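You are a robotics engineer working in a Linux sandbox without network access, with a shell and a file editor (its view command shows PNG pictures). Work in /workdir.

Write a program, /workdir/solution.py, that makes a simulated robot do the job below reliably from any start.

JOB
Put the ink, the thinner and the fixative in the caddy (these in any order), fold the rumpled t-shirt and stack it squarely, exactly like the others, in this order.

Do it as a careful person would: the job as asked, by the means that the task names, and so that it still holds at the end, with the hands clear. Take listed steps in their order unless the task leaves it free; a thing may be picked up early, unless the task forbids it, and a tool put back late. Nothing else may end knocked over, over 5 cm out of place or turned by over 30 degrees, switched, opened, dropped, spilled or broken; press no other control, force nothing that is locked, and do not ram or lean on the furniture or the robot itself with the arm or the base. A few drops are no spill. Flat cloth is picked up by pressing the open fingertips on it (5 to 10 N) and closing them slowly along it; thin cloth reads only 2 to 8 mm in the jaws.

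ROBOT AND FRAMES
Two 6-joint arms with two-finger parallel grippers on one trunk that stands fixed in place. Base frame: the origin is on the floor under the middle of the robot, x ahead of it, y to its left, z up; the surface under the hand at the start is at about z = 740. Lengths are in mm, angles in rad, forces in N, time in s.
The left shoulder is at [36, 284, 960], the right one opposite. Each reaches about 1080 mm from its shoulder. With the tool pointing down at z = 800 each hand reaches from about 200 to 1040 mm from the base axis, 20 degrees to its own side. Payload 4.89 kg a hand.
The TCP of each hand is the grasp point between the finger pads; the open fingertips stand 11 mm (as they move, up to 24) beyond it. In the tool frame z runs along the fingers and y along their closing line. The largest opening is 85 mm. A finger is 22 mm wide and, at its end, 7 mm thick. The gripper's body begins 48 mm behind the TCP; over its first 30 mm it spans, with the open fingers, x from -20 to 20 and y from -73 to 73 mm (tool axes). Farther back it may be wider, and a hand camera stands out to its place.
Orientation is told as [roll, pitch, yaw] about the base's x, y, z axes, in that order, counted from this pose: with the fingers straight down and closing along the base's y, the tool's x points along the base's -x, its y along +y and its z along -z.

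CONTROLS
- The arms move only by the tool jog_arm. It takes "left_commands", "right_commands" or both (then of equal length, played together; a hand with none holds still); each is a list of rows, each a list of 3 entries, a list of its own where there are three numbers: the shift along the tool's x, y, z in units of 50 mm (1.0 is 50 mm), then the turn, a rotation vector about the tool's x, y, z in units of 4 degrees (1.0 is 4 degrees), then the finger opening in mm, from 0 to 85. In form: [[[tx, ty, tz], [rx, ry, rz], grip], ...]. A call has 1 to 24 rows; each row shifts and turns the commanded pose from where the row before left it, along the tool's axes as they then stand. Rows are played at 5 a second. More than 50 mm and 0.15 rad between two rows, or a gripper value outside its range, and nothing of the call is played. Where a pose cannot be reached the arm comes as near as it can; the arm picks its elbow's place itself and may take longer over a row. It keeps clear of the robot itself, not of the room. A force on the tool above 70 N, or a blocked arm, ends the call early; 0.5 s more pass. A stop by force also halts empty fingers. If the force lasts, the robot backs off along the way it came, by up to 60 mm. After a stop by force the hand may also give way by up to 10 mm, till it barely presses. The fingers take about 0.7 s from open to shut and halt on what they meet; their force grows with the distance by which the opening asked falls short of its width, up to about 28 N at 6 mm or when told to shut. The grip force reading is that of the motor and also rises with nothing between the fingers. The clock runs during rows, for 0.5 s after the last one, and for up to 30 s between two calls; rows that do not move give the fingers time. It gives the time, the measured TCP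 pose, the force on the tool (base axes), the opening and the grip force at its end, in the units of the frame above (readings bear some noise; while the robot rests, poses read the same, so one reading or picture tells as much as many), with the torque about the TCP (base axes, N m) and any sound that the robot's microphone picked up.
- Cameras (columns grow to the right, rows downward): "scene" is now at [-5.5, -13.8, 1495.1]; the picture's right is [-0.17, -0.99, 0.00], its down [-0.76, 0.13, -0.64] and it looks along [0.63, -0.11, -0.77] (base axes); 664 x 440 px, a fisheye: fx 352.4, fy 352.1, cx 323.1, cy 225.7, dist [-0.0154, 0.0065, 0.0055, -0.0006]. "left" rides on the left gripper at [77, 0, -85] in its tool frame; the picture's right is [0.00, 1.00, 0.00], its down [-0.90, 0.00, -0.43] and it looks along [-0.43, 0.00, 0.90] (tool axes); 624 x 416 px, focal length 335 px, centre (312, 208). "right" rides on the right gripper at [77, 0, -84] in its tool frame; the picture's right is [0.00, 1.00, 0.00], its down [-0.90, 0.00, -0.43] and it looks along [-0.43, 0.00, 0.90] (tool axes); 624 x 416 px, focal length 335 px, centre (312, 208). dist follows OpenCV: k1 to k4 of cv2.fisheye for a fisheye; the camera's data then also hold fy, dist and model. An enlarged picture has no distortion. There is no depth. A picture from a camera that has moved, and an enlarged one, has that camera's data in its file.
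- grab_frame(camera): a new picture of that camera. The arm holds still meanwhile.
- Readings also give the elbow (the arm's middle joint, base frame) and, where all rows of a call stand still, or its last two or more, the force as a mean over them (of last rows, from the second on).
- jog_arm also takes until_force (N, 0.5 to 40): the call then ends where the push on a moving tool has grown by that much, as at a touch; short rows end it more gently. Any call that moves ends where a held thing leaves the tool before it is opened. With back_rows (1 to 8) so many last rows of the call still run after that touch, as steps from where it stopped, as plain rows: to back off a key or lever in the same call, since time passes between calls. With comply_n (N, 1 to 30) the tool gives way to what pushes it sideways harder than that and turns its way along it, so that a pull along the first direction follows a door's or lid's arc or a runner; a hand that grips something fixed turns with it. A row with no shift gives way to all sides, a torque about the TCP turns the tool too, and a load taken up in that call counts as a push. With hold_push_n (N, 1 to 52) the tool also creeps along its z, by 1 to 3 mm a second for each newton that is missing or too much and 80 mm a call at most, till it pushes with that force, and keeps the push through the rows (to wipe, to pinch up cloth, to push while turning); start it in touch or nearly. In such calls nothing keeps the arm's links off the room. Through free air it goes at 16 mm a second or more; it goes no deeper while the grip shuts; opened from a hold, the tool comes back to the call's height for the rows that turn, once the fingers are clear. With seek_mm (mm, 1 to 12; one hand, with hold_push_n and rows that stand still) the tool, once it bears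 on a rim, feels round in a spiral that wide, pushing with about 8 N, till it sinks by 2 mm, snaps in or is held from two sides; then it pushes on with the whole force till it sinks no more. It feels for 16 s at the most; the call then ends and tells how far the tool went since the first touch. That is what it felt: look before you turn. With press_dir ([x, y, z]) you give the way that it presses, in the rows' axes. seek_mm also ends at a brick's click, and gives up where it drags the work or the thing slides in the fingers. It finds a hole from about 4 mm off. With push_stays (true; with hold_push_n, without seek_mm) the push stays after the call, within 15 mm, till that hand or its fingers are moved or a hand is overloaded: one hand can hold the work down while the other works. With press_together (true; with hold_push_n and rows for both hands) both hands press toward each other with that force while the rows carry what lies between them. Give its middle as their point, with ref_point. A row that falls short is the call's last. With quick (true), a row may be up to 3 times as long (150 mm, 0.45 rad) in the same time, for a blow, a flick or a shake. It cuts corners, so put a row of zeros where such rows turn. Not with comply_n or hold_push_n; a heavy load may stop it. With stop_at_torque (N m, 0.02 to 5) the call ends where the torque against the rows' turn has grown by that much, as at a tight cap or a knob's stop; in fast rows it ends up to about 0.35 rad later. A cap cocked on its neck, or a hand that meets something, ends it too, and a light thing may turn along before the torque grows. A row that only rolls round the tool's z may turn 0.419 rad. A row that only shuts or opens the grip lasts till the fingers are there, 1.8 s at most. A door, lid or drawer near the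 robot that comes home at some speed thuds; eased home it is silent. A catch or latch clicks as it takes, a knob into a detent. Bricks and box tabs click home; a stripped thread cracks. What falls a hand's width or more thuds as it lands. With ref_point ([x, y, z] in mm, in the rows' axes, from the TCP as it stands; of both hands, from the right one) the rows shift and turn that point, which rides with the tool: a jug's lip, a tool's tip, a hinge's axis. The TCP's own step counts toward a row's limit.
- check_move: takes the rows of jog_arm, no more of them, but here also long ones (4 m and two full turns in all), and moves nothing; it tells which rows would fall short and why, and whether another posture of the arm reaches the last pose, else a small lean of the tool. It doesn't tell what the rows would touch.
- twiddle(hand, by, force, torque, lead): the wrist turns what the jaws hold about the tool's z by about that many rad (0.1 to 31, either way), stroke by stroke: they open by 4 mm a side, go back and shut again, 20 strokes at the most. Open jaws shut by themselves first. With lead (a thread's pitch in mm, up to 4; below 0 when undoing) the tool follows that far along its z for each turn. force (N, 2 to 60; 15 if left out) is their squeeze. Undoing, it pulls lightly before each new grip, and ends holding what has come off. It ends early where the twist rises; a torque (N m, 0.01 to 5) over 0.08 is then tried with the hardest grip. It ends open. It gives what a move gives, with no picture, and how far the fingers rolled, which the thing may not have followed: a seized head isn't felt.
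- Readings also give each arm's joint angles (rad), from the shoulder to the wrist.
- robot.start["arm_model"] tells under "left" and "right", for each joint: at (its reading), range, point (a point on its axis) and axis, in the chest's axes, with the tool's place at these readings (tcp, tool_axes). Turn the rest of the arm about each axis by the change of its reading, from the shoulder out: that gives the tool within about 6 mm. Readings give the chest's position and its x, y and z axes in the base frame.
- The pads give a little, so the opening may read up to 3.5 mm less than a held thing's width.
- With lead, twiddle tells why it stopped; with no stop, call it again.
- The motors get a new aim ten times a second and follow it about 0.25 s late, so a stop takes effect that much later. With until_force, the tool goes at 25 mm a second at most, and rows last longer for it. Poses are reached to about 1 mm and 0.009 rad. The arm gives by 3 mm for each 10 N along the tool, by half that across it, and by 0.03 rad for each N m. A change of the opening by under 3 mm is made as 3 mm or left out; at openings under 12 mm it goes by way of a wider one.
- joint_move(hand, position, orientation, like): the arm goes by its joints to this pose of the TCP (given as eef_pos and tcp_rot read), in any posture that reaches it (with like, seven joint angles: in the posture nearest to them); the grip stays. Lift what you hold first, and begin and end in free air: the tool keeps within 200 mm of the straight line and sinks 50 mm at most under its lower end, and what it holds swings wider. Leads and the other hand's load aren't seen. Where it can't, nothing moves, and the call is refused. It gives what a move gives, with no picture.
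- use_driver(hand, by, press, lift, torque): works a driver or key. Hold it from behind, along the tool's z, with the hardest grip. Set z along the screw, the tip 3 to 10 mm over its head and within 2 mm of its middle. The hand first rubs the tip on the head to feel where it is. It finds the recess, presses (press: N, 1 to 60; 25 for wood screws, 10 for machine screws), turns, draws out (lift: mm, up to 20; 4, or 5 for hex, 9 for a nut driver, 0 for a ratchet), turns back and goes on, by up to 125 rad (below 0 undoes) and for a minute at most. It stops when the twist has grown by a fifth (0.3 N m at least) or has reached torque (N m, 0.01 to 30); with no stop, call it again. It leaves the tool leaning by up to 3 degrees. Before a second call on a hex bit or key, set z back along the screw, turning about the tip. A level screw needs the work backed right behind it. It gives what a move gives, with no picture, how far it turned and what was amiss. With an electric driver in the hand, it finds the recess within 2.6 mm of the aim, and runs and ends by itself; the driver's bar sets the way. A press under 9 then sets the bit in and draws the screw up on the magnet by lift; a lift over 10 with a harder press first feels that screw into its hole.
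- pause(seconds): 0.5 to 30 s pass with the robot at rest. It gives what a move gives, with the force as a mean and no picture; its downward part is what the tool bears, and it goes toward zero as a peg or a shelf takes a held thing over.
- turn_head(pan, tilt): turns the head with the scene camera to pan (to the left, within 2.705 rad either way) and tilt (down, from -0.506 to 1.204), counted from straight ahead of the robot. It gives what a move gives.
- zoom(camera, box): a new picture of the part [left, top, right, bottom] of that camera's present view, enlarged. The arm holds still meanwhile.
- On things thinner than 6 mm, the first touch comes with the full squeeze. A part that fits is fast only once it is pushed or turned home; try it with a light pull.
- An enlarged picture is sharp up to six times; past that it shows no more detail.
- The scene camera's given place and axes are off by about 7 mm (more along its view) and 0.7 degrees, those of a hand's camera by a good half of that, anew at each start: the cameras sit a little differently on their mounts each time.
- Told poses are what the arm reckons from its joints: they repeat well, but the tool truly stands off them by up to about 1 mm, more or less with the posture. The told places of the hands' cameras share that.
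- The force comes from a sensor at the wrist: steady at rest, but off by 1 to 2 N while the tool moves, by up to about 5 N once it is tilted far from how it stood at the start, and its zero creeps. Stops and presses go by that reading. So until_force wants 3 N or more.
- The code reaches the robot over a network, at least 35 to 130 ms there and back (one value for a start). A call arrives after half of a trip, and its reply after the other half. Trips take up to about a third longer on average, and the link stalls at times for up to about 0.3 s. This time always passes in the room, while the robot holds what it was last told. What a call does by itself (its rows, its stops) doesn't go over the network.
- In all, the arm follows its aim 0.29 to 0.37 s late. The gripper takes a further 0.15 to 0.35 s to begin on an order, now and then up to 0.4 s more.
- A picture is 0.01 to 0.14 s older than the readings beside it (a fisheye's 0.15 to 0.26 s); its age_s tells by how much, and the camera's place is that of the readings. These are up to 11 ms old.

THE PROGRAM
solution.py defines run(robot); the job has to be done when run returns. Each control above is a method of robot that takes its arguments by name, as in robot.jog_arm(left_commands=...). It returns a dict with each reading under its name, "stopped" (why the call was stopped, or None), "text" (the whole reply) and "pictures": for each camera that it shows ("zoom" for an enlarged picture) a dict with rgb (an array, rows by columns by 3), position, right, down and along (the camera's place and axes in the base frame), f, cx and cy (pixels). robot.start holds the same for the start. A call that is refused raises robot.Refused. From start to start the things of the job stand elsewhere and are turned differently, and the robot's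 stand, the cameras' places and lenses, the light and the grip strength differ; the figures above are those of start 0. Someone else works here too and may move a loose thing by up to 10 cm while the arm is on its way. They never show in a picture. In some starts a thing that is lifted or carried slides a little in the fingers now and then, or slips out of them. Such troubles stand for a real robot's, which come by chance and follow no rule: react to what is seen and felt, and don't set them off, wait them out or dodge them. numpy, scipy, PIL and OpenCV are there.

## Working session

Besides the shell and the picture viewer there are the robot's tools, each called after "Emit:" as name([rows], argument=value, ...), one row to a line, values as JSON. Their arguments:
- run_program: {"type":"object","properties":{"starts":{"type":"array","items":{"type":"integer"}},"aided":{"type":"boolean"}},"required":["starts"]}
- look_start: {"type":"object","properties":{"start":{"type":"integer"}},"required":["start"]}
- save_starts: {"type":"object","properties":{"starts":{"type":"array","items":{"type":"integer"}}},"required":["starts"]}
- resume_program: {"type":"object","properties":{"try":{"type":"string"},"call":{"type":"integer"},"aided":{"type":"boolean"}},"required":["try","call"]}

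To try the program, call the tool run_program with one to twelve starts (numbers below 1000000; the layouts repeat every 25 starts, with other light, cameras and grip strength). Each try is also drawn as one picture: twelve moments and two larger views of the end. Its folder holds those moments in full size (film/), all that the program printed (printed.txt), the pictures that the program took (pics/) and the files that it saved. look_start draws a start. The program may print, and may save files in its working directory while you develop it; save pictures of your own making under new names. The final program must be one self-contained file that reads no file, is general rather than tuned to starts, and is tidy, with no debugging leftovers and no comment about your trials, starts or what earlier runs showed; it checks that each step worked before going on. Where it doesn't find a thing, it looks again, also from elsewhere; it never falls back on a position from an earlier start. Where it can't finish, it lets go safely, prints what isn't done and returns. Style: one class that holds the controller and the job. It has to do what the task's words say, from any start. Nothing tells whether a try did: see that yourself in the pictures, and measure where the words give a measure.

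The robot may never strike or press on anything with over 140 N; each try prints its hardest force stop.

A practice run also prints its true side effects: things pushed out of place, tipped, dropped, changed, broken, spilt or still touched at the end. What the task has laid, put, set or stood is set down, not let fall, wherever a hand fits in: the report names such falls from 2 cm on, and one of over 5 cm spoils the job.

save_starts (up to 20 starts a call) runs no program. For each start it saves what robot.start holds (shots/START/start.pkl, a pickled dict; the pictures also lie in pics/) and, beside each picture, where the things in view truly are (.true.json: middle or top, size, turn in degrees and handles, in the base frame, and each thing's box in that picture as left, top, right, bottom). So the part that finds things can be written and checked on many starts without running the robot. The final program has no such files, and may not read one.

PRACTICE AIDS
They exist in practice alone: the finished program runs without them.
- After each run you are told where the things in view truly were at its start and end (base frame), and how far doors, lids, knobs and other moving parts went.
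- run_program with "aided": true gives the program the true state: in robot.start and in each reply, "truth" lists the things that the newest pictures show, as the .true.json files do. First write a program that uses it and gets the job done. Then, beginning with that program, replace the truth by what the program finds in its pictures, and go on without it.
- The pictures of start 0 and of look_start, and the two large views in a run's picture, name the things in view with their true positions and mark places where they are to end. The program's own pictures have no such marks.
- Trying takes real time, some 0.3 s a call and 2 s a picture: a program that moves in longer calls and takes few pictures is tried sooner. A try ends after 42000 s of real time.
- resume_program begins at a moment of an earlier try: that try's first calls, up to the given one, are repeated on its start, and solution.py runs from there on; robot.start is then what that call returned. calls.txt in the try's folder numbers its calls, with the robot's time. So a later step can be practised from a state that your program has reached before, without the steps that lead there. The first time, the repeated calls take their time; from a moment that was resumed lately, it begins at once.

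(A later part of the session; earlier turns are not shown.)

View /workdir/view/m.png

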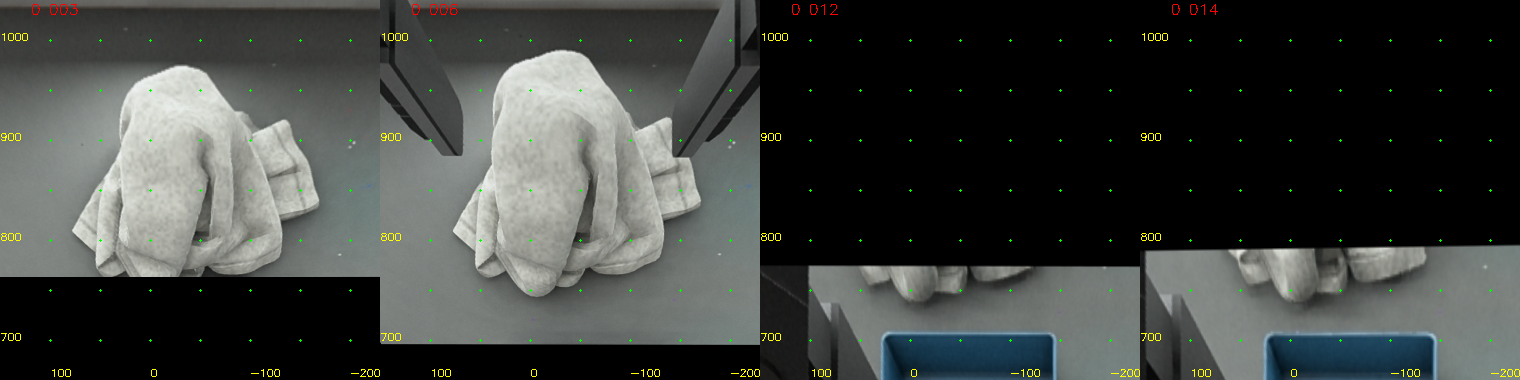

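```bash
cd /workdir; ls . exp tools runs | head -100
```

```text
.:
exp
pics
runs
shots
solution.py
start0
tools
view

exp:
base.py
e1.py
e2.py
e3.py
e4.py

runs:
003_start2
004_start0
005_start0
005_start1
005_start22
005_start6
007_start119
007_start144
007_start169
007_start19
007_start194
007_start219
007_start244
007_start269
007_start294
007_start44
007_start69
007_start94
008_start119
008_start144
008_start169
008_start19
008_start194
008_start219
008_start244
008_start269
008_start294
008_start44
008_start69
008_start94

tools:
cam.py
fake.py
feas.py
lay.py
mont.py
sheet.py
sig.py
tops.py
```

```bash
cd /workdir; cat exp/base.py; cat exp/e4.py
```

```text
import time, json, pickle
import numpy as np, cv2
from scipy.spatial.transform import Rotation as Rot
np.set_printoptions(suppress=True, precision=1, linewidth=200)
R0=np.diag([-1.,1.,-1.])
def rpy(r): return Rot.from_euler('xyz',r).as_matrix()@R0
def down(yaw=0.,tilt=0.,toward=0.):
    """fingers down with this yaw, then leaned by tilt so that the tips point toward that azimuth (deg)"""
    a=np.radians(toward); ax=np.array([np.sin(a),-np.cos(a),0])
    return Rot.from_rotvec(ax*np.radians(tilt)).as_matrix()@rpy([0,0,np.radians(yaw)])
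SIDE={'left':1.,'right':-1.}
def ik(h,p,R):
    '''joint angles and spare reach (mm)'''
    s=SIDE[h]; z=R[:,2]; w=np.asarray(p,float)-242*z-np.array([60,420*s,960.])
    d=np.hypot(w[0],w[1])
    if d<150: return None,-999
    az=np.arctan2(w[1],w[0])+s*np.arcsin(134/d)
    f=np.array([np.cos(az),np.sin(az),0]); l=np.array([-f[1],f[0],0])
    a=np.cross(z,l); a/=np.linalg.norm(a)
    k=w-100*a; r,hh=k@f,k[2]; D=np.hypot(r,hh)
    q3=np.arccos(np.clip((D*D-425**2-392**2)/(2*425*392),-1,1))
    q1=np.arctan2(r,hh)-np.arctan2(392*np.sin(q3),425+392*np.cos(q3))
    q4=q1+q3+np.arctan2(a[2],a@f); q5=np.arccos(np.clip(-s*z@l,-1,1))
    q6=s*np.arctan2(-R[:,1]@a,-R[:,0]@a)
    return np.array([-s*az,q1,0,q3,q4,q5,q6]),817-D
def lean(h,p,yaw,spare=12,least=0):
    p=np.asarray(p,float); t=np.degrees(np.arctan2(p[1]-420*SIDE[h],p[0]-60))+8*SIDE[h]
    for k in range(least,76,2):
        R=down(yaw,k,t)
        if ik(h,p,R)[1]>=spare: break
    return R
TIP=lambda g:np.interp(g,[0,10,25,40,60,85],[24.1,24.2,24.,22.6,19.,10.7])
LOG=open('log.txt','w')
def say(*a): print(*a,file=LOG,flush=True)
class B:
    def __init__(s,robot):
        s.robot=robot; s.r=robot.start; s.t0=time.time()
        s.grip={h:(85. if s.r[h+'_gripper_width']>80 else 0. if s.r[h+'_gripper_width']<12 else s.r[h+'_gripper_width']) for h in('left','right')}
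    def pos(s,h): return np.array(s.r[h+'_eef_pos'],float)
    def rot(s,h): return rpy(s.r[h+'_tcp_rot'])
    def log(s,tag=''):
        r=s.r
        say(f"[{tag}] t={r['clock']} real={time.time()-s.t0:.0f} stop={r['stopped']}",*[f"| {h[0]} {r[h+'_eef_pos']} F{r[h+'_contact_force']} w{r[h+'_gripper_width']} g{r[h+'_grasp_force']}" for h in('left','right')])
    def shirt(s):
        t=s.r.get('truth') or []
        if isinstance(t,dict): t=t.get('things',[])
        for o in t:
            if o['name']=='painted t-shirt': return o
    def rows(s,h,poses):
        p,R=s.pos(h),s.rot(h); out=[]; q6=ik(h,p,R)[0][6]
        for q,Q,g in poses:
            j=ik(h,q,Q)[0]
            if j is not None:
                q6+=(j[6]-q6+np.pi)%(2*np.pi)-np.pi; ex=q6-np.clip(q6,-2.97,2.97); Q=Q@Rot.from_rotvec([0,0,SIDE[h]*ex]).as_matrix(); q6-=ex
            w=Rot.from_matrix(R.T@Q).as_rotvec(); w*=min(1,.149/max(np.linalg.norm(w),1e-9)); Q=R@Rot.from_rotvec(w).as_matrix()
            out.append([(R.T@(q-p)/50).tolist(),(w/np.radians(4)).tolist(),float(g)])
            p,R=q,Q
        return out
    def play(s,paths,tag='',**kw):
        n=max(len(v) for v in paths.values())
        rows={h:s.rows(h,list(v)+[v[-1]]*(n-len(v))) for h,v in paths.items()}
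        for h,v in paths.items(): s.grip[h]=v[-1][2]
        for i in range(0,n,24):
            s.r=s.robot.jog_arm(**{h+'_commands':v[i:i+24] for h,v in rows.items()},**kw)
            if s.r['stopped']: break
        s.log(tag); return s.r
    def go(s,tag='',step=45.,turn=.13,left=None,right=None,**kw):
        """left/right: list of waypoints (pos,R|None,grip|None)"""
        W={h:(v if isinstance(v,list) else [v]) for h,v in(('left',left),('right',right)) if v is not None}
        cur={h:(s.pos(h),s.rot(h),s.grip[h]) for h in W}; paths={h:[] for h in W}
        for k in range(max(len(v) for v in W.values())):
            tg={}
            for h,v in W.items():
                w=tuple(v[min(k,len(v)-1)])+(None,None); c=cur[h]
                tg[h]=(c[0] if w[0] is None else np.array(w[0],float),c[1] if w[1] is None else w[1],c[2] if w[2] is None else w[2])
            n=1
            for h in W:
                n=max(n,np.linalg.norm(tg[h][0]-cur[h][0])/step,Rot.from_matrix(cur[h][1].T@tg[h][1]).magnitude()/turn)
            n=int(np.ceil(n))
            for h in W:
                rv=Rot.from_matrix(cur[h][1].T@tg[h][1]).as_rotvec()
                for i in range(1,n+1):
                    paths[h].append((cur[h][0]+(tg[h][0]-cur[h][0])*i/n,cur[h][1]@Rot.from_rotvec(rv*i/n).as_matrix(),tg[h][2]))
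            cur=tg
        return s.play(paths,tag,**kw)
    def still(s,hands,grips,tag='',**kw):
        if isinstance(hands,str): hands=[hands]
        for h in hands: s.grip[h]=grips[-1]
        s.r=s.robot.jog_arm(**{h+'_commands':[[[0,0,0],[0,0,0],float(g)] for g in grips] for h in hands},**kw); s.log(tag); return s.r
    def pic(s,cam,box=None):
        r=s.robot.grab_frame(camera=cam) if box is None else s.robot.zoom(camera=cam,box=box)
        s.last=r
        t=r.get('truth') or []
        if isinstance(t,dict): t=t.get('things',[])
        for o in t:
            if o['name']=='painted t-shirt': s.T=o; say('   truth',{k:o[k] for k in('own_corners','neck','top_z','lies_open')})
        return list(r['pictures'].values())[0]
Z=np.array([0,0,1.])
def P(p,z): return np.array([p[0],p[1],float(z)])
def unit(v): v=np.array([v[0],v[1],0.]); return v/np.linalg.norm(v)
def az(v): return np.degrees(np.arctan2(v[1],v[0]))
def wrap(a): return (a+180)%360-180
def links(h,p,R):
    """capsules (a,b,r) of one arm"""
    s=SIDE[h]; q,_=ik(h,p,R); a0=-s*q[0]; f=np.array([np.cos(a0),np.sin(a0),0]); inn=s*np.array([f[1],-f[0],0])
    o=np.array([60,420*s,960.]); el=o+425*(np.sin(q[1])*f+np.cos(q[1])*Z); w1=el+392*(np.sin(q[1]+q[3])*f+np.cos(q[1]+q[3])*Z)
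    p=np.asarray(p,float); x,y,z=R.T; w=p-242*z; w2=w1+134*inn
    return [(o+138*inn,el+138*inn,62),(el,el+150*inn,65),(el+7*inn,w1+7*inn,48),(w1-10*inn,w2+10*inn,48),(w2,w,48),(w-20*z,p-100*z,45),
            (p-65*z+35*y,p-65*z-35*y,24),(p-50*z,p+14*z,16),(p-95*z+60*x,p-95*z+85*x,25),(p-110*z-30*x,p-110*z-50*x,22)]
def gap(A,Bq):
    t=np.linspace(0,1,12)[:,None]; f=lambda L:(np.concatenate([a+(b-a)*t for a,b,r in L]),np.repeat([r for a,b,r in L],12))
    (a,ra),(b,rb)=f(A),f(Bq); return (np.linalg.norm(a[:,None]-b[None],axis=2)-ra[:,None]-rb[None]).min()
def project(p,Q):
    d=np.asarray(Q,float)-np.asarray(p['position']); x=d@np.asarray(p['right']); y=d@np.asarray(p['down']); z=np.maximum(d@np.asarray(p['along']),1)
    return np.stack([p['cx']+p['f']*x/z,p['cy']+p['f']*y/z],-1)
def things(r): return r.get('truth') or []
def bottles(b):
    T={o['name']:o for o in things(b.robot.start)}; c=np.array(T['caddy']['centre'],float); a=np.radians(T['caddy']['yaw']); e=np.array([np.cos(a),np.sin(a),0])
    pos={n:np.array(T[n]['centre'],float) for n in('ink','thinner','fixative')}
    for k,n in enumerate(list(pos)):
        p=pos.pop(n); t=c+e*48*(k-1); h=max(SIDE,key=lambda h:min(ik(h,P(q,860),down(0))[1] for q in(p,t)))
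        yaw=(az(e)+90)%180-90
        def room(y):
            d=down(y)[:,1]; return min([200]+[np.linalg.norm((p+d*s-q)[:2]) for q in pos.values() for s in(-55,-25,25,55)])
        y=max(range(-90,91,15),key=lambda y:min(room(y),60)-abs(y-yaw)*.02)
        b.go('b',**{h:(P(p,930)+[-20,0,0],down(y),60)}); b.pic(h)
        b.go('b',**{h:[(P(p,850),),(P(p,803),)]}); b.still(h,[0])
        b.go('b',**{h:[(P(p,890),),(P(t,890),down(yaw))]}); b.pic(h)
        b.go('b',**{h:[(P(t,820),),(P(t,807.5),)]}); b.still(h,[42]); b.go('b',**{h:(P(t,930),)})
VAR=[('a','Z1'),('a','Z4'),('a','Z3'),('b','Z5'),('b','Z6'),('c','Z3'),('c','Z5'),('c','Z4'),('Pa','Z1'),('Pb','Z1'),('c','Z6'),('d','Z4')]
HANDS=('left','right')
def seq(*L): return {h:[q[h] for q in L] for h in L[0]}
def yawfor(h,d,pref=None):
    """yaw that closes along d"""
    y=az(d)-90; pref=-45*SIDE[h] if pref is None else pref
    return pref+(y-pref+90)%180-90
def pinch(b,G,op=36,dz=0.5,press=0):
    b.go('over',**{h:(P(p,850),R,op) for h,(p,R) in G.items()})
    if press:
        b.go('down',**{h:(P(p,740+14)-R[:,2]*TIP(op),) for h,(p,R) in G.items()})
        b.still(list(G),[op]*6,'press',hold_push_n=7); b.still(list(G),[0],'shut',hold_push_n=7); return
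    def at(p,R,g): return P(p,740+dz+11*abs(R[2,0])+(g/2+7*.5)*abs(R[2,1]))-R[:,2]*TIP(g)
    b.go('down',**{h:[(at(p,R,op)+Z*25,),(at(p,R,op),)] for h,(p,R) in G.items()})
    b.play({h:[(at(p,R,0)+.1*i*Z,R,0) for i in range(3)] for h,(p,R) in G.items()},'shut')
def tip(b,h): return b.pos(h)+b.rot(h)[:,2]*24
def pose(h,t,yaw,R=None):
    R=lean(h,np.array(t)+Z*24,yaw) if R is None else R
    return (np.array(t,float)-R[:,2]*24,R)
def release(b,hs,op=32,back=False):
    b.still(hs,[op],'open')
    b.go('off',**{h:[(b.pos(h)-b.rot(h)[:,2]*50,),(b.pos(h)-b.rot(h)[:,2]*50+Z*60,)] if back else (b.pos(h)+Z*90,) for h in hs})
def park(b,hs=HANDS):
    b.go('park',**{h:([520,(560 if h=='left' else -330),1050],down(-45*SIDE[h]),36) for h in hs})
def survey(b,c,e,H=430):
    """left camera over c, picture's width along e; returns the cloth's outline points"""
    yaw=yawfor('left',e); R=down(yaw); p=P(c,740+H-85)+R[:,0]*(H*.21-77)
    b.go('look',left=(p,lean('left',p,yaw),85),right=([520,-330,1050],down(45),36)); pic=b.pic('left'); b.pic('left',[0,0,624,416]) if 0 else None
    g=np.arange(-330,331,1.5); X,Y=np.meshgrid(c[0]+g,c[1]+g,indexing='ij'); Q=np.stack([X,Y,X*0+748],-1); uv=project(pic,Q).astype(np.float32)
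    im=cv2.remap(cv2.GaussianBlur(pic['rgb'].max(2),(3,3),0),uv[...,0],uv[...,1],1); ok=(uv[...,0]>0)&(uv[...,0]<623)&(uv[...,1]>0)&(uv[...,1]<256)&(Y>b.y0+3)&(X>275)
    th,_=cv2.threshold(im[ok],0,255,cv2.THRESH_OTSU); m=cv2.morphologyEx(((im>th)&ok).astype(np.uint8),cv2.MORPH_OPEN,np.ones((5,5)))
    n,l,st,_=cv2.connectedComponentsWithStats(m); m=l==1+np.argmax(st[1:,4]); cv2.imwrite('mask%03d.png'%b.r['clock'],m.astype(np.uint8)*255)
    return Q[m]*[1,1,0]
def frame(b):
    b.pic('scene'); C=np.array(b.T['own_corners'],float)*[1,1,0]; nk=np.array(b.T['neck'],float)*[1,1,0]
    e=unit(C[:2].mean(0)-nk); n=np.cross(Z,e); o=nk-10*e
    hem={int(np.sign((q-C[:2].mean(0))@n)):q for q in C[:2]}; sl={int(np.sign((q-C[2:].mean(0))@n)):q for q in C[2:]}
    return o,e,n,hem,sl
def fold(b,T,k=.6,zend=12):
    """T: hand -> (target xy, yaw)"""
    W={h:[] for h in T}
    for h,(q,yaw) in T.items():
        p=tip(b,h); d=P(q,p[2])-p; r=np.linalg.norm(d)/2
        for t in np.linspace(0,np.pi,7)[1:]:
            W[h].append(pose(h,P(p+d*(1-np.cos(t))/2,742+zend*t/np.pi+max(k*r,32)*np.sin(t)),yaw if np.isscalar(yaw) else 0,None if np.isscalar(yaw) else yaw))
    b.go('fold',step=30,**W)
def lay(b,T,d,drag=30,z=742):
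    """T: hand -> (final xy, hanging length, yaw or R)"""
    L=[]; Hm=max(v[1] for v in T.values())
    for lam,dr in[(-30,drag)]+[(x,drag) for x in sorted({0,*[v[1]-15 for v in T.values()]})]+[(Hm,0)]:
        L.append({h:pose(h,P(q-d*(max(H-max(lam,0),0)+dr+(12 if lam<0 else 0)),z+5+max(H-lam,0)),y if np.isscalar(y) else 0,None if np.isscalar(y) else y) for h,(q,H,y) in T.items()})
    return L
def run(robot):
    b=B(robot); k=variant(robot); fv,zv=VAR[k]; say('variant',k,fv,zv)
    o=b.shirt(); c=np.array(o['centre'],float); n=np.array(o['neck'])-c; a=np.arctan2(n[1],n[0])
    H=lambda x,y:np.array([c[0]+x*np.cos(a)-y*np.sin(a),c[1]+x*np.sin(a)+y*np.cos(a),0])
    b.r=robot.turn_head(pan=0.15,tilt=0.92); b.y0=-112; X=np.array([1.,0,0]); Y=np.array([0,1.,0])
    b.go('park',left=([520,450,1050],down(0)))
    bottles(b)
    A=H(98,-32); Bp=H(-84,69)
    RA=down(np.degrees(a)+148); RB=lean('left',P(Bp,765),np.degrees(a)-52)
    b.go('over',right=(A+[0,-30,930],RA,36),left=(Bp+[0,30,930],RB,36))
    pinch(b,{'right':(A,RA),'left':(Bp,RB)})
    yc=150; pair=lambda x,w,Hh:{h:(np.array([x,yc+SIDE[h]*w,0]),Hh,-90*SIDE[h]) for h in HANDS}
    b.go('lay1',**seq(dict(right=(A+[0,-10,830],),left=(Bp+[0,10,830],)),dict(right=pose('right',[700,A[1]-20,1100],90),left=pose('left',[700,Bp[1]+130,1100],-90)),*lay(b,pair(720,212,325),X)))
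    release(b,HANDS); park(b); survey(b,np.array([570,yc,0]),Y,560)
    o,e,n,hem,sl=frame(b); hl,hr=hem[-1],hem[1]; u=np.cross(unit(hl-hr),Z)
    G={'left':(hl,down(yawfor('left',u,-90))),'right':(hr,down(yawfor('right',u,90)))}
    pinch(b,G)
    b.go('lay2',**seq({h:(P(p,800),) for h,(p,R) in G.items()},{h:pose(h,[520,yc+SIDE[h]*146,1215],-90*SIDE[h]) for h in HANDS},*lay(b,pair(770,146,440),X)))
    release(b,HANDS); park(b); survey(b,np.array([550,yc,0]),X,620)
    o,e,n,hem,sl=frame(b); pt=lambda a,l:o+a*e+l*n; co=lambda q:((q-o)@e,(q-o)@n)
    cuff=lambda s:pt(140,s*198)
    def target(q,s,half,short=29): a,l=co(q); return pt(a,s*(2*half-abs(l)+short))
    def grab(S,**kw): pinch(b,{h:(q,lean(h,P(q,765),yawfor(h,n))) for h,q in S.items()},**kw)
    side={1:'left',-1:'right'}
    def hems(together):
        if together:
            R={h:down(yawfor(h,n),28,az(-s*n)) for s,h in side.items()}
            grab({h:hem[s] for s,h in side.items()}); fold(b,{h:(target(hem[s],s,80)-e*25,R[h]) for s,h in side.items()}); release(b,HANDS,26,True); park(b)
        else:
            for s,h in side.items():
                grab({h:hem[s]}); fold(b,{h:(target(hem[s],s,80)-e*(25 if fv=='a' else 0),yawfor(h,n))}); release(b,[h]); park(b,[h])
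    def sleeves():
        for s,h in side.items():
            grab({h:cuff(s)}); fold(b,{h:(target(cuff(s),s,92),yawfor(h,n))}); release(b,[h]); park(b,[h])
    def both(S,s):
        """S: hand -> (point, half width there)"""
        grab({h:q for h,(q,w) in S.items()}); fold(b,{h:(target(q,s,w),yawfor(h,n)) for h,(q,w) in S.items()}); release(b,HANDS); park(b)
    if fv in'ab': hems(fv=='b'); b.pic('scene',[150,70,450,370]); sleeves()
    elif fv=='d': sleeves(); b.pic('scene',[150,70,450,370]); hem=frame(b)[3]; hems(False)
    elif fv=='c':
        both({'right':(cuff(-1),92),'left':(hem[-1],84)},-1); b.pic('scene',[150,70,450,370]); both({'left':(cuff(1),92),'right':(hem[1],84)},1)
    else:
        S={'right':cuff(-1) if fv=='Pa' else pt(108,-185),'left':hem[-1]}; K={h:co(q) for h,q in S.items()}; grab(S)
        o2=np.array([535,-85,0]); T={h:(o2+Y*a+X*(-l-17),235-l-17,-90*SIDE[h]) for h,(a,l) in K.items()}
        L=lay(b,T,X); up={h:(tip(b,h)+n*200+Z*(T[h][1]+20),) for h in HANDS}
        b.go('lay3',**seq({h:(b.pos(h)+Z*40,) for h in HANDS},up,*[{h:(q[h][0],down(90) if h=='right' else down(90)) for h in HANDS} for q in L]))
        b.pic('scene',[150,70,450,370])
        o,e,n,hem,sl=frame(b)
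        fold(b,{h:(pt(co(tip(b,h))[0],-(2*w-abs(K[h][1])+29)),down(90)) for h,w in(('right',92),('left',84))}); release(b,HANDS); park(b)
        b.pic('scene',[150,70,450,370]); o,_,_,hem,_=frame(b)
        both({'right':(cuff(1),92),'left':(hem[1],84)},1)
    def measure():
        Q=survey(b,pt(220,0),e); a,l=(Q-o)@e,(Q-o)@n
        prof=[(int(x),int(l[abs(a-x)<5].min()),int(l[abs(a-x)<5].max())) for x in range(0,480,40) if (abs(a-x)<5).any()]; say('strip',a.min(),a.max(),prof)
        return a,l
    a,l=measure(); edge=lambda x,s:(l[abs(a-x)<8]*s).max()*s
    a0=a.min(); P0=np.array([392,-210,0]); top=780
    hand=lambda s,q:'left' if s*(n@np.array([-.5,.87,0]))>0 else 'right'
    def out(h,s,d,dirn,t=18,pitch=0):
        R=down(yawfor(h,d,az(s*dirn)-180+0*SIDE[h]) if 0 else wrap(az(s*dirn)+180),t,az(-s*dirn))
        return Rot.from_rotvec(np.cross(d,Z)*np.radians(pitch)).as_matrix()@R
    ht={s:hand(s,0) for s in(1,-1)}; sy={s:SIDE[ht[s]] for s in(1,-1)}
    def Rs(d,e,t,phi=0):
        t,phi=np.radians([t,phi]); z=-d*np.sin(t)-Z*np.cos(t); u=-d*np.cos(t)+Z*np.sin(t); x=-e*np.cos(phi)+u*np.sin(phi)
        if FL[int(np.sign(d@Y))]: x=-x
        return np.stack([x,np.cross(z,x),z],1)
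    FL={1:0,-1:0}
    def flips(e_,ends,t):
        for s in(1,-1):
            h=ht[s]; bad=[]
            for f in(0,1):
                FL[s]=f; q=np.unwrap([ik(h,*pose(h,P(ends[0]+(ends[1]-ends[0])*k+Y*s*80,790),0,Rs(Y*s,e_,min(t+k*100,62),180*k)))[0][6] for k in np.linspace(0,1,9)])
                q-=np.round(q.mean()/2/np.pi)*2*np.pi; bad.append(round(np.abs(q).max()+3*max(abs(q[0])-3.2,0),2))
            FL[s]=int(np.argmin(bad)); say('flip',h,bad,FL[s])
    def sidegrasp(x,e_,t,deep=22,phi=0):
        op=44 if t<30 else 50; E={ht[s]:(pt(x,edge(x,s)),s*n,Rs(s*n,e_,t,phi)) for s in(1,-1)}
        def low(p,R,g): return P(p,741+11*abs(R[2,0]))+R[:,1]*np.sign(R[2,1])*(g/2+6)-R[:,2]*TIP(g)
        b.go('side',**{h:(low(p+d*20,R,op)+Z*90,R,op) for h,(p,d,R) in E.items()})
        b.go('side',**{h:[(low(p+d*20,R,op)+Z*20,),(low(p+d*20,R,op),)] for h,(p,d,R) in E.items()})
        if t<30: steps=[(10,36),(0,27),(-8,18),(-14,0),(-deep+6,0),(-deep+6,0)]
        else: steps=[(0,op),(-14,op),(-deep,op),(-deep,38),(-deep,26),(-deep,14),(-deep,0),(-deep,0),(-deep,0)]
        b.play({h:[(low(p+d*k,R,g)+Z*(1.5 if g<op else 0),R,g) for k,g in steps] for h,(p,d,R) in E.items()},'shut')
        return {h:P(tip(b,h),0) for h in HANDS}
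    span=lambda:np.linalg.norm((tip(b,'left')-tip(b,'right'))[:2])/2
    def sideoff(dirs):
        b.go('open',**{h:(b.pos(h)+Z*7,None,24) for h in HANDS}); b.still(HANDS,[24],'open')
        b.go('off',step=25,**{h:[(b.pos(h)+dirs[h]*45+Z*8,),(b.pos(h)+dirs[h]*60+Z*90,)] for h in HANDS})
    YD={h:Y*SIDE[h] for h in HANDS}
    if zv=='Z1':
        G={ht[s]:(pt(a0+50,edge(a0+55,s)-s*22),out(ht[s],s,e,n)) for s in(1,-1)}; pinch(b,G,press=1); inset=50+17
        w=span(); Hh=a.max()-a0-inset; say('w',w,'H',Hh)
        at=lambda x,z,pitch=0:{ht[s]:pose(ht[s],[P0[0]+x,P0[1]+sy[s]*w,z],0,out(ht[s],sy[s],X,Y,18,pitch)) for s in(1,-1)}
        up=lambda d,z:{ht[s]:pose(ht[s],P(G[ht[s]][0]+e*d,z),0,out(ht[s],s,e,n)) for s in(1,-1)}
        b.go('lift',**seq(up(20,800),up(Hh*(.8 if fv[0]!='P' else .05),top+Hh+20))); b.pic('scene',[150,0,450,300])
        b.go('carry',**seq(at(100,top+Hh+40))); b.pic('scene',[300,30,600,330])
        b.go('z',step=30,**seq(at(85,top+Hh),at(-112,top+222-inset+15))); b.pic('scene',[300,120,600,420])
        r=222-inset; p1=-20
        b.go('z',step=30,**seq(at(-112+r*.4,top+20+r*.75,p1*.4),at(-112+r*.8,top+20+r*.3,p1*.8),at(-112+r,top+22,p1)))
        release(b,HANDS,36,True)
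    elif zv in('Z4','Z5'):
        inset=50; flips(X,[pt(a0+50,0),P0+X*60],22 if zv=='Z4' else 50); G=sidegrasp(a0+inset,e,22 if zv=='Z4' else 50,phi=10); w=span()-2; Hh=a.max()-a0-inset; say('w',w,'H',Hh)
        at=lambda x,z,phi,t=62:{h:pose(h,[P0[0]+x,P0[1]+SIDE[h]*w,z],0,Rs(YD[h],X,t,phi)) for h in HANDS}
        up=lambda d,z,t,phi:{ht[s]:pose(ht[s],P(G[ht[s]]+e*d,z),0,Rs(s*n,e,t,phi)) for s in(1,-1)}
        b.go('lift',**seq(up(15,800,50,20),up(Hh*.5,top+Hh*.65,62,70),up(Hh*.8,top+Hh+20,62,90))); b.pic('scene',[150,0,450,300])
        b.go('carry',**seq(at(100,top+Hh+40,90))); b.pic('scene',[300,30,600,330])
        b.go('z',step=30,**seq(at(85,top+Hh,90),at(-112,top+222-inset+15,90))); b.pic('scene',[300,120,600,420])
        r=222-inset
        b.go('z',step=30,**seq(at(-112+r*.4,top+20+r*.75,120),at(-112+r*.8,top+20+r*.3,155),at(-112+r,top+22,175)))
        b.pic('scene',[370,200,530,360]); sideoff(YD)
    elif zv=='Z3':
        a1=a.max(); G={ht[s]:(pt(a1-28,edge(a1-30,s)-s*20),out(ht[s],s,e,n,22)) for s in(1,-1)}; pinch(b,G,press=1)
        fold(b,{ht[s]:(pt(2*(a0+222)-(a1-28)+35,co(G[ht[s]][0])[1]),G[ht[s]][1]) for s in(1,-1)},zend=25); release(b,HANDS,32,True); park(b)
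        a,l=measure(); a1=a.max(); G={ht[s]:(pt(a1-22,edge(a1-30,s)-s*24),out(ht[s],s,e,n)) for s in(1,-1)}; pinch(b,G,op=50,press=1)
        w=span(); Hh=a1-a.min()-25
        at=lambda x,z,pitch=0:{ht[s]:pose(ht[s],[P0[0]+x,P0[1]+sy[s]*w,z],0,out(ht[s],sy[s],X,Y,18,pitch)) for s in(1,-1)}
        up=lambda d,z:{ht[s]:pose(ht[s],P(G[ht[s]][0]-e*d,z),0,out(ht[s],s,e,n)) for s in(1,-1)}
        b.go('lift',**seq(up(15,790),up(Hh*.8,top+Hh+20))); b.pic('scene',[150,50,450,350])
        b.go('carry',**seq(at(150,top+Hh+40))); b.pic('scene',[300,80,600,380])
        b.go('z',step=30,**seq(at(130,top+Hh),at(-70,top+35),at(-95,top+14)))
        release(b,HANDS,40,True)
    else:
        a1=a.max(); flips(-X,[pt(a1-30,0),pt(a0+30,0)],22); G=sidegrasp(a1-30,-e,22,phi=10); r=(a1-30)-(a0+222)
        up=lambda d,z,t,phi:{ht[s]:pose(ht[s],P(G[ht[s]]-e*d,z),0,Rs(s*n,-e,t,phi)) for s in(1,-1)}
        b.go('fold',step=30,**seq(*[up((r-6)*(1-np.cos(t)),748+22*t/np.pi+.62*r*np.sin(t),min(22+t*35,55),np.degrees(t)) for t in np.linspace(0,np.pi,7)[1:]]))
        sideoff({ht[s]:s*n for s in(1,-1)}); b.go('unroll',**{ht[s]:(b.pos(ht[s])+Z*80,Rs(s*n,-e,30,90)) for s in(1,-1)}); park(b)
        a,l=measure(); a1=a.max(); flips(-X,[pt(a1-30,0),P0-X*80],45); G=sidegrasp(a1-30,-e,45,phi=10); w=span()-2; Hh=a1-a.min()-30
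        at=lambda x,z,phi,t=62:{h:pose(h,[P0[0]+x,P0[1]+SIDE[h]*w,z],0,Rs(YD[h],-X,t,phi)) for h in HANDS}
        b.go('lift',**seq(up(15,795,50,35),up(Hh*.8,top+Hh+20,62,90))); b.pic('scene',[150,50,450,350])
        b.go('carry',**seq(at(150,top+Hh+40,90))); b.pic('scene',[300,80,600,380])
        b.go('z',step=30,**seq(at(130,top+Hh,90),at(20,top+Hh*.5,130),at(-82,top+16,180)))
        b.pic('scene',[370,200,530,360]); sideoff(YD)
    if zv in('Z4','Z5','Z6'): b.go('unroll',**{h:(b.pos(h)+Z*80,Rs(YD[h],X,30,90)) for h in HANDS})
    park(b,['left']); b.go('final',right=([350,-210,1000],down(0),85)); b.pic('right'); b.go('final',right=([330,-440,900],down(90,35,90))); b.pic('right')
    park(b,['right']); b.pic('scene',[370,200,530,360])
    print('done',k,fv,zv)
```

```bash
cd /workdir; cat tools/cam.py tools/fake.py tools/feas.py tools/tops.py tools/mont.py
```

```text
import pickle, numpy as np, cv2, json
def load(i): return pickle.load(open(f'/workdir/shots/{i}/start.pkl','rb'))
def loadpic(path):
    p=json.load(open(path[:-4]+'.json')); p['rgb']=cv2.imread(path)[:,:,::-1].copy()
    for k in ('position','right','down','along'): p[k]=np.array(p[k],float)
    return p
def project(p,P):
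    P=np.asarray(P,float); d=P-np.asarray(p['position'])
    x=d@np.asarray(p['right']); y=d@np.asarray(p['down']); z=d@np.asarray(p['along'])
    if p.get('model')=='fisheye':
        r=np.hypot(x,y); th=np.arctan2(r,z); k=p['dist']
        td=th*(1+k[0]*th**2+k[1]*th**4+k[2]*th**6+k[3]*th**8); s=td/np.maximum(r,1e-9)
        return np.stack([p['cx']+p['f']*x*s,p['cy']+p.get('fy',p['f'])*y*s],-1)
    z=np.maximum(z,1e-3)
    return np.stack([p['cx']+p['f']*x/z,p['cy']+p.get('fy',p['f'])*y/z],-1)
def top(p,z=740,x0=0,x1=1500,y0=-700,y1=1200,res=3):
    xs=np.arange(x1,x0,-res); ys=np.arange(y1,y0,-res)
    X,Y=np.meshgrid(xs,ys,indexing='ij')
    uv=project(p,np.stack([X,Y,np.full_like(X,z)],-1)).astype(np.float32)
    return cv2.remap(p['rgb'],uv[...,0],uv[...,1],cv2.INTER_LINEAR)
"""kinematic dry run: python3 tools/fake.py START  (no cloth; checks row limits, reach and sums robot time)"""
import sys,os,pickle,json,numpy as np
os.chdir('/tmp'); sys.path.insert(0,'/workdir')
import importlib; S=importlib.import_module('solution')
from scipy.spatial.transform import Rotation as Rot
last=lambda:'after '+open('log.txt').read().split('\n[')[-1][:8]
class F:
    class Refused(Exception): pass
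    def __init__(s,i,shirt=None):
        s.start=pickle.load(open(f'/workdir/shots/{i}/start.pkl','rb'))
        s.start['truth']=json.load(open(f'/workdir/shots/{i}/pics/000_scene.true.json'))['things']; s.r=dict(s.start); s.n=0
    def turn_head(s,**k): return s.r
    def grab_frame(s,**k):
        r=dict(s.r); r['truth']=[dict(name='painted t-shirt',top_z=0,lies_open=1,**s.state())]; return r
    def state(s):
        t=open('log.txt').read()
        if '[lay3]' in t: return dict(own_corners=[[390,340,0],[680,340,0],[320,30,0],[750,30,0]],neck=[535,-75,0])
        if '[lay2]' in t: return dict(own_corners=[[765,296,0],[765,4,0],[450,365,0],[450,-65,0]],neck=[350,150,0])
        return dict(own_corners=[[420,296,0],[420,4,0],[710,365,0],[710,-65,0]],neck=[620,150,0])
    zoom=grab_frame
    def jog_arm(s,**k):
        r=dict(s.r); s.n+=1; St={h:(np.array(r[h+'_eef_pos']),S.rpy(r[h+'_tcp_rot'])) for h in('left','right')}
        n=max(len(k.get(h+'_commands',[])) for h in St); assert n<=24; worst=999; bad=set()
        for i in range(n):
            for h in St:
                if h+'_commands' not in k: continue
                t,w,g=k[h+'_commands'][i]; p,R=St[h]; m=3 if k.get('quick') else 1
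                assert np.linalg.norm(t)<=m and np.linalg.norm(w)*np.radians(4)<=.15*m and 0<=g<=85,(t,w,g)
                p=p+R@np.array(t)*50; R=R@Rot.from_rotvec(np.array(w)*np.radians(4)).as_matrix(); St[h]=(p,R); r[h+'_gripper_width']=g
                q,sp=S.ik(h,p,R)
                if (q is None or sp<3 or abs(q[6])>3.0 or q[3]>2.8 or not .3<q[5]<2.85) and h not in bad: bad.add(h); print(' call',s.n,h,'reach',p,round(sp),q,last())
            worst=min(worst,S.gap(*[S.links(h,*St[h]) for h in St]))
        if worst<25: print(' call',s.n,'gap',round(worst),St['left'][0],St['right'][0],last())
        for h,(p,R) in St.items(): r[h+'_eef_pos']=p.round(1).tolist(); r[h+'_tcp_rot']=Rot.from_matrix(R@S.R0).as_euler('xyz').tolist()
        r['clock']=round(r['clock']+n*.2+.6,1); s.r=r; return r
if hasattr(S,'survey'):
    real=S.survey
    def fake(b,c,e,H=430):
        try: real(b,c,e,H)
        except Exception: pass
        k=open('log.txt').read().count('strip'); a,l=np.meshgrid(np.arange(-220,220 if not k else 2,3.),np.arange(-90,91,3.)); return c*[1,1,0]+a.reshape(-1,1)*e+l.reshape(-1,1)*np.cross([0,0,1],e)
    S.survey=fake
for i in sys.argv[1:]:
    f=F(i); S.LOG=open('log.txt','w'); S.run(f); print(i,'calls',f.n,'clock',f.r['clock'])
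import sys,os,json,numpy as np
os.chdir('/tmp'); exec(open('/workdir/exp/base.py').read())
def layout(i):
    T=json.load(open(f'/workdir/shots/{i}/pics/000_scene.true.json'))['things']; g=lambda n:[o for o in T if o['name']==n]
    ps=g('folded white t-shirt'); p=max(ps,key=lambda o:o['centre'][2]) if ps else dict(centre=[345,-70,0],yaw=-90); c=g('caddy')[0]
    return np.array(p['centre'][:2]),np.radians(p['yaw']+90),np.array(c['centre'][:2]),np.radians(c['yaw']+90),(np.radians(-45) if i in(2,21,23) else 0)
def need(r,z):
    for k in range(0,91,2):
        R=down(0,k,8); 
        if ik('left',np.array([60+r,420,z])-24*R[:,2],R)[1]>=10: return k
    return 120
RR=np.arange(400,1250,5); TT={z:np.array([need(r,z) for r in RR]) for z in(742,1070,1190)}
if __name__=='__main__': print([(r,TT[742][i],TT[1190][i]) for i,r in enumerate(RR) if r%20==0 and 700<r<1120])
def tilt(h,p,z=742): r=np.hypot(p[...,0]-60,p[...,1]-420*SIDE[h]); return np.interp(r,RR,TT[z])+99*(r<250)
def boxd(p,c,a,hx,hy):
    d=p-c; u=np.abs(d[...,0]*np.cos(a)+d[...,1]*np.sin(a))-hx; v=np.abs(-d[...,0]*np.sin(a)+d[...,1]*np.cos(a))-hy
    return np.hypot(np.maximum(u,0),np.maximum(v,0))+np.minimum(np.maximum(u,v),0)
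half=np.array([(0,55),(30,100),(60,145),(85,185),(112,225),(150,212),(185,195),(230,156),(280,156),(330,156),(390,156),(445,156),(445,80),(445,0),(220,0),(0,0)],float)
def G(h1,p1,h2,p2):
    f=lambda h,p:links(h,*(lambda R:(P(p,742)-24*R[:,2],R))(lean(h,P(p,766),-45*SIDE[h])))
    try: return gap(f(h1,p1),f(h2,p2))
    except TypeError: return -99
def solve(i,slide):
    pc,pa,cc,ca,ta=layout(i); u=np.array([np.cos(ta),np.sin(ta)]); u0=pc@u-140
    X,Y,T=[a.ravel() for a in np.meshgrid(np.arange(250,1000,15),np.arange(-150,750,15),np.radians(np.arange(-80,81,5)))]
    o=np.stack([X,Y],1); e=np.stack([np.cos(T),np.sin(T)],1); n=np.stack([-e[:,1],e[:,0]],1); pt=lambda a,l,sh=0:o+a*e+(l+sh)*n
    def clear(pts,sh=0):
        m=np.full(len(o),999.)
        for a,l in pts: q=pt(a,l,sh); m=np.minimum.reduce([m,boxd(q,pc,pa,118,100)-10,boxd(q,cc,ca,38,80)-25,q@u-u0-15,u0+780-q@u])
        return m
    ok=clear(np.vstack([half,half*[1,-1]]))>0
    lay=np.maximum.reduce([tilt('left',pt(435,146)),tilt('right',pt(435,-146)),.55*tilt('left',pt(-10,146),1190),.55*tilt('right',pt(-10,-146),1190)])
    best=[]
    for sh in ([0] if not slide else [-40,-80,-120]):
        k=ok&(clear(np.vstack([half,np.minimum(half,[999,98])*[1,-1]]),sh)>0)
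        base=np.maximum.reduce([lay,tilt('left',pt(415,78,sh)),tilt('right',pt(415,-78,sh)),tilt('right',pt(60,-78,sh))])
        for h1,h2 in(('right','left'),('left','right')):
          for h3,h4 in(('right','left'),('left','right')):
            c=np.maximum.reduce([base,tilt(h1,pt(140,-190)),tilt(h1,pt(140,-10)),tilt(h2,pt(425,-140)),tilt(h2,pt(425,-55)),tilt(h3,pt(140,185,sh)),tilt(h4,pt(425,140,sh))])+np.abs(T)*.5; c[~k]=999
            for j in np.argsort(c)[:400:8]:
                if c[j]>70: break
                g=min(G(h1,pt(140,-190)[j],h2,pt(425,-140)[j]),G(h1,pt(140,-10)[j],h2,pt(425,-55)[j]),G(h3,pt(140,185,sh)[j],h4,pt(425,140,sh)[j]),G(h3,pt(140,10,sh)[j],h4,pt(425,55,sh)[j]))
                if g>20: best.append((round(c[j]),int(X[j]),int(Y[j]),int(round(np.degrees(T[j]))),sh,h1[0]+h3[0],int(g))); break
    return sorted(best)[:2]
if __name__=='__main__':
  for i in range(25):
    a=solve(i,0); print(i,a,solve(i,1)[:1] if not a or a[0][0]>25 else '')
import sys; sys.path.insert(0,'/workdir/tools')
from cam import *
# tops.py out cols x0,x1,y0,y1,res[,z] files
out,cols=sys.argv[1],int(sys.argv[2]); a=[float(v) for v in sys.argv[3].split(',')]; x0,x1,y0,y1=map(int,a[:4]); res=a[4]; z=a[5] if len(a)>5 else 743
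ims=[]
for fn in sys.argv[4:]:
    im=top(loadpic(fn),z,x0,x1,y0,y1,res); f=lambda x,y:(int((y1-y)/res),int((x1-x)/res))
    for g in range(-(-x0//50)*50,x1,50):
        for k in range(-(-y0//50)*50,y1,50): cv2.circle(im,f(g,k),1,(0,255,0),-1)
        if g%100==0: cv2.putText(im,str(g),f(g,y1),0,.35,(255,255,0))
    for k in range(-(-y0//100)*100,y1,100): cv2.putText(im,str(k),f(x0+4,k),0,.35,(255,255,0))
    cv2.putText(im,fn.split('/')[1][9:]+' '+fn.split('/')[-1][:3],(30,14),0,.5,(255,0,0)); ims.append(im)
while len(ims)%cols: ims.append(np.zeros_like(ims[0]))
cv2.imwrite('/workdir/view/'+out+'.png',np.vstack([np.hstack(ims[i:i+cols]) for i in range(0,len(ims),cols)])[:,:,::-1])
import sys,cv2,numpy as np,os
# mont.py out cols height files...
out,cols,H=sys.argv[1],int(sys.argv[2]),int(sys.argv[3]); ims=[]
for f in sys.argv[4:]:
    im=cv2.imread(f); s=H/im.shape[0]; im=cv2.resize(im,None,fx=s,fy=s,interpolation=cv2.INTER_AREA if s<1 else cv2.INTER_CUBIC)
    cv2.putText(im,f.split('/')[1][:14]+' '+os.path.basename(f)[:-4] if f.count('/')>1 else os.path.basename(f),(5,16),0,.5,(0,0,255),1); ims.append(im[:H])
W=max(i.shape[1] for i in ims); ims=[cv2.copyMakeBorder(i,0,H-i.shape[0],0,W-i.shape[1],0) for i in ims]
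while len(ims)%cols: ims.append(np.zeros_like(ims[0]))
cv2.imwrite('/workdir/view/'+out+'.png',np.vstack([np.hstack(ims[i:i+cols]) for i in range(0,len(ims),cols)]))
```

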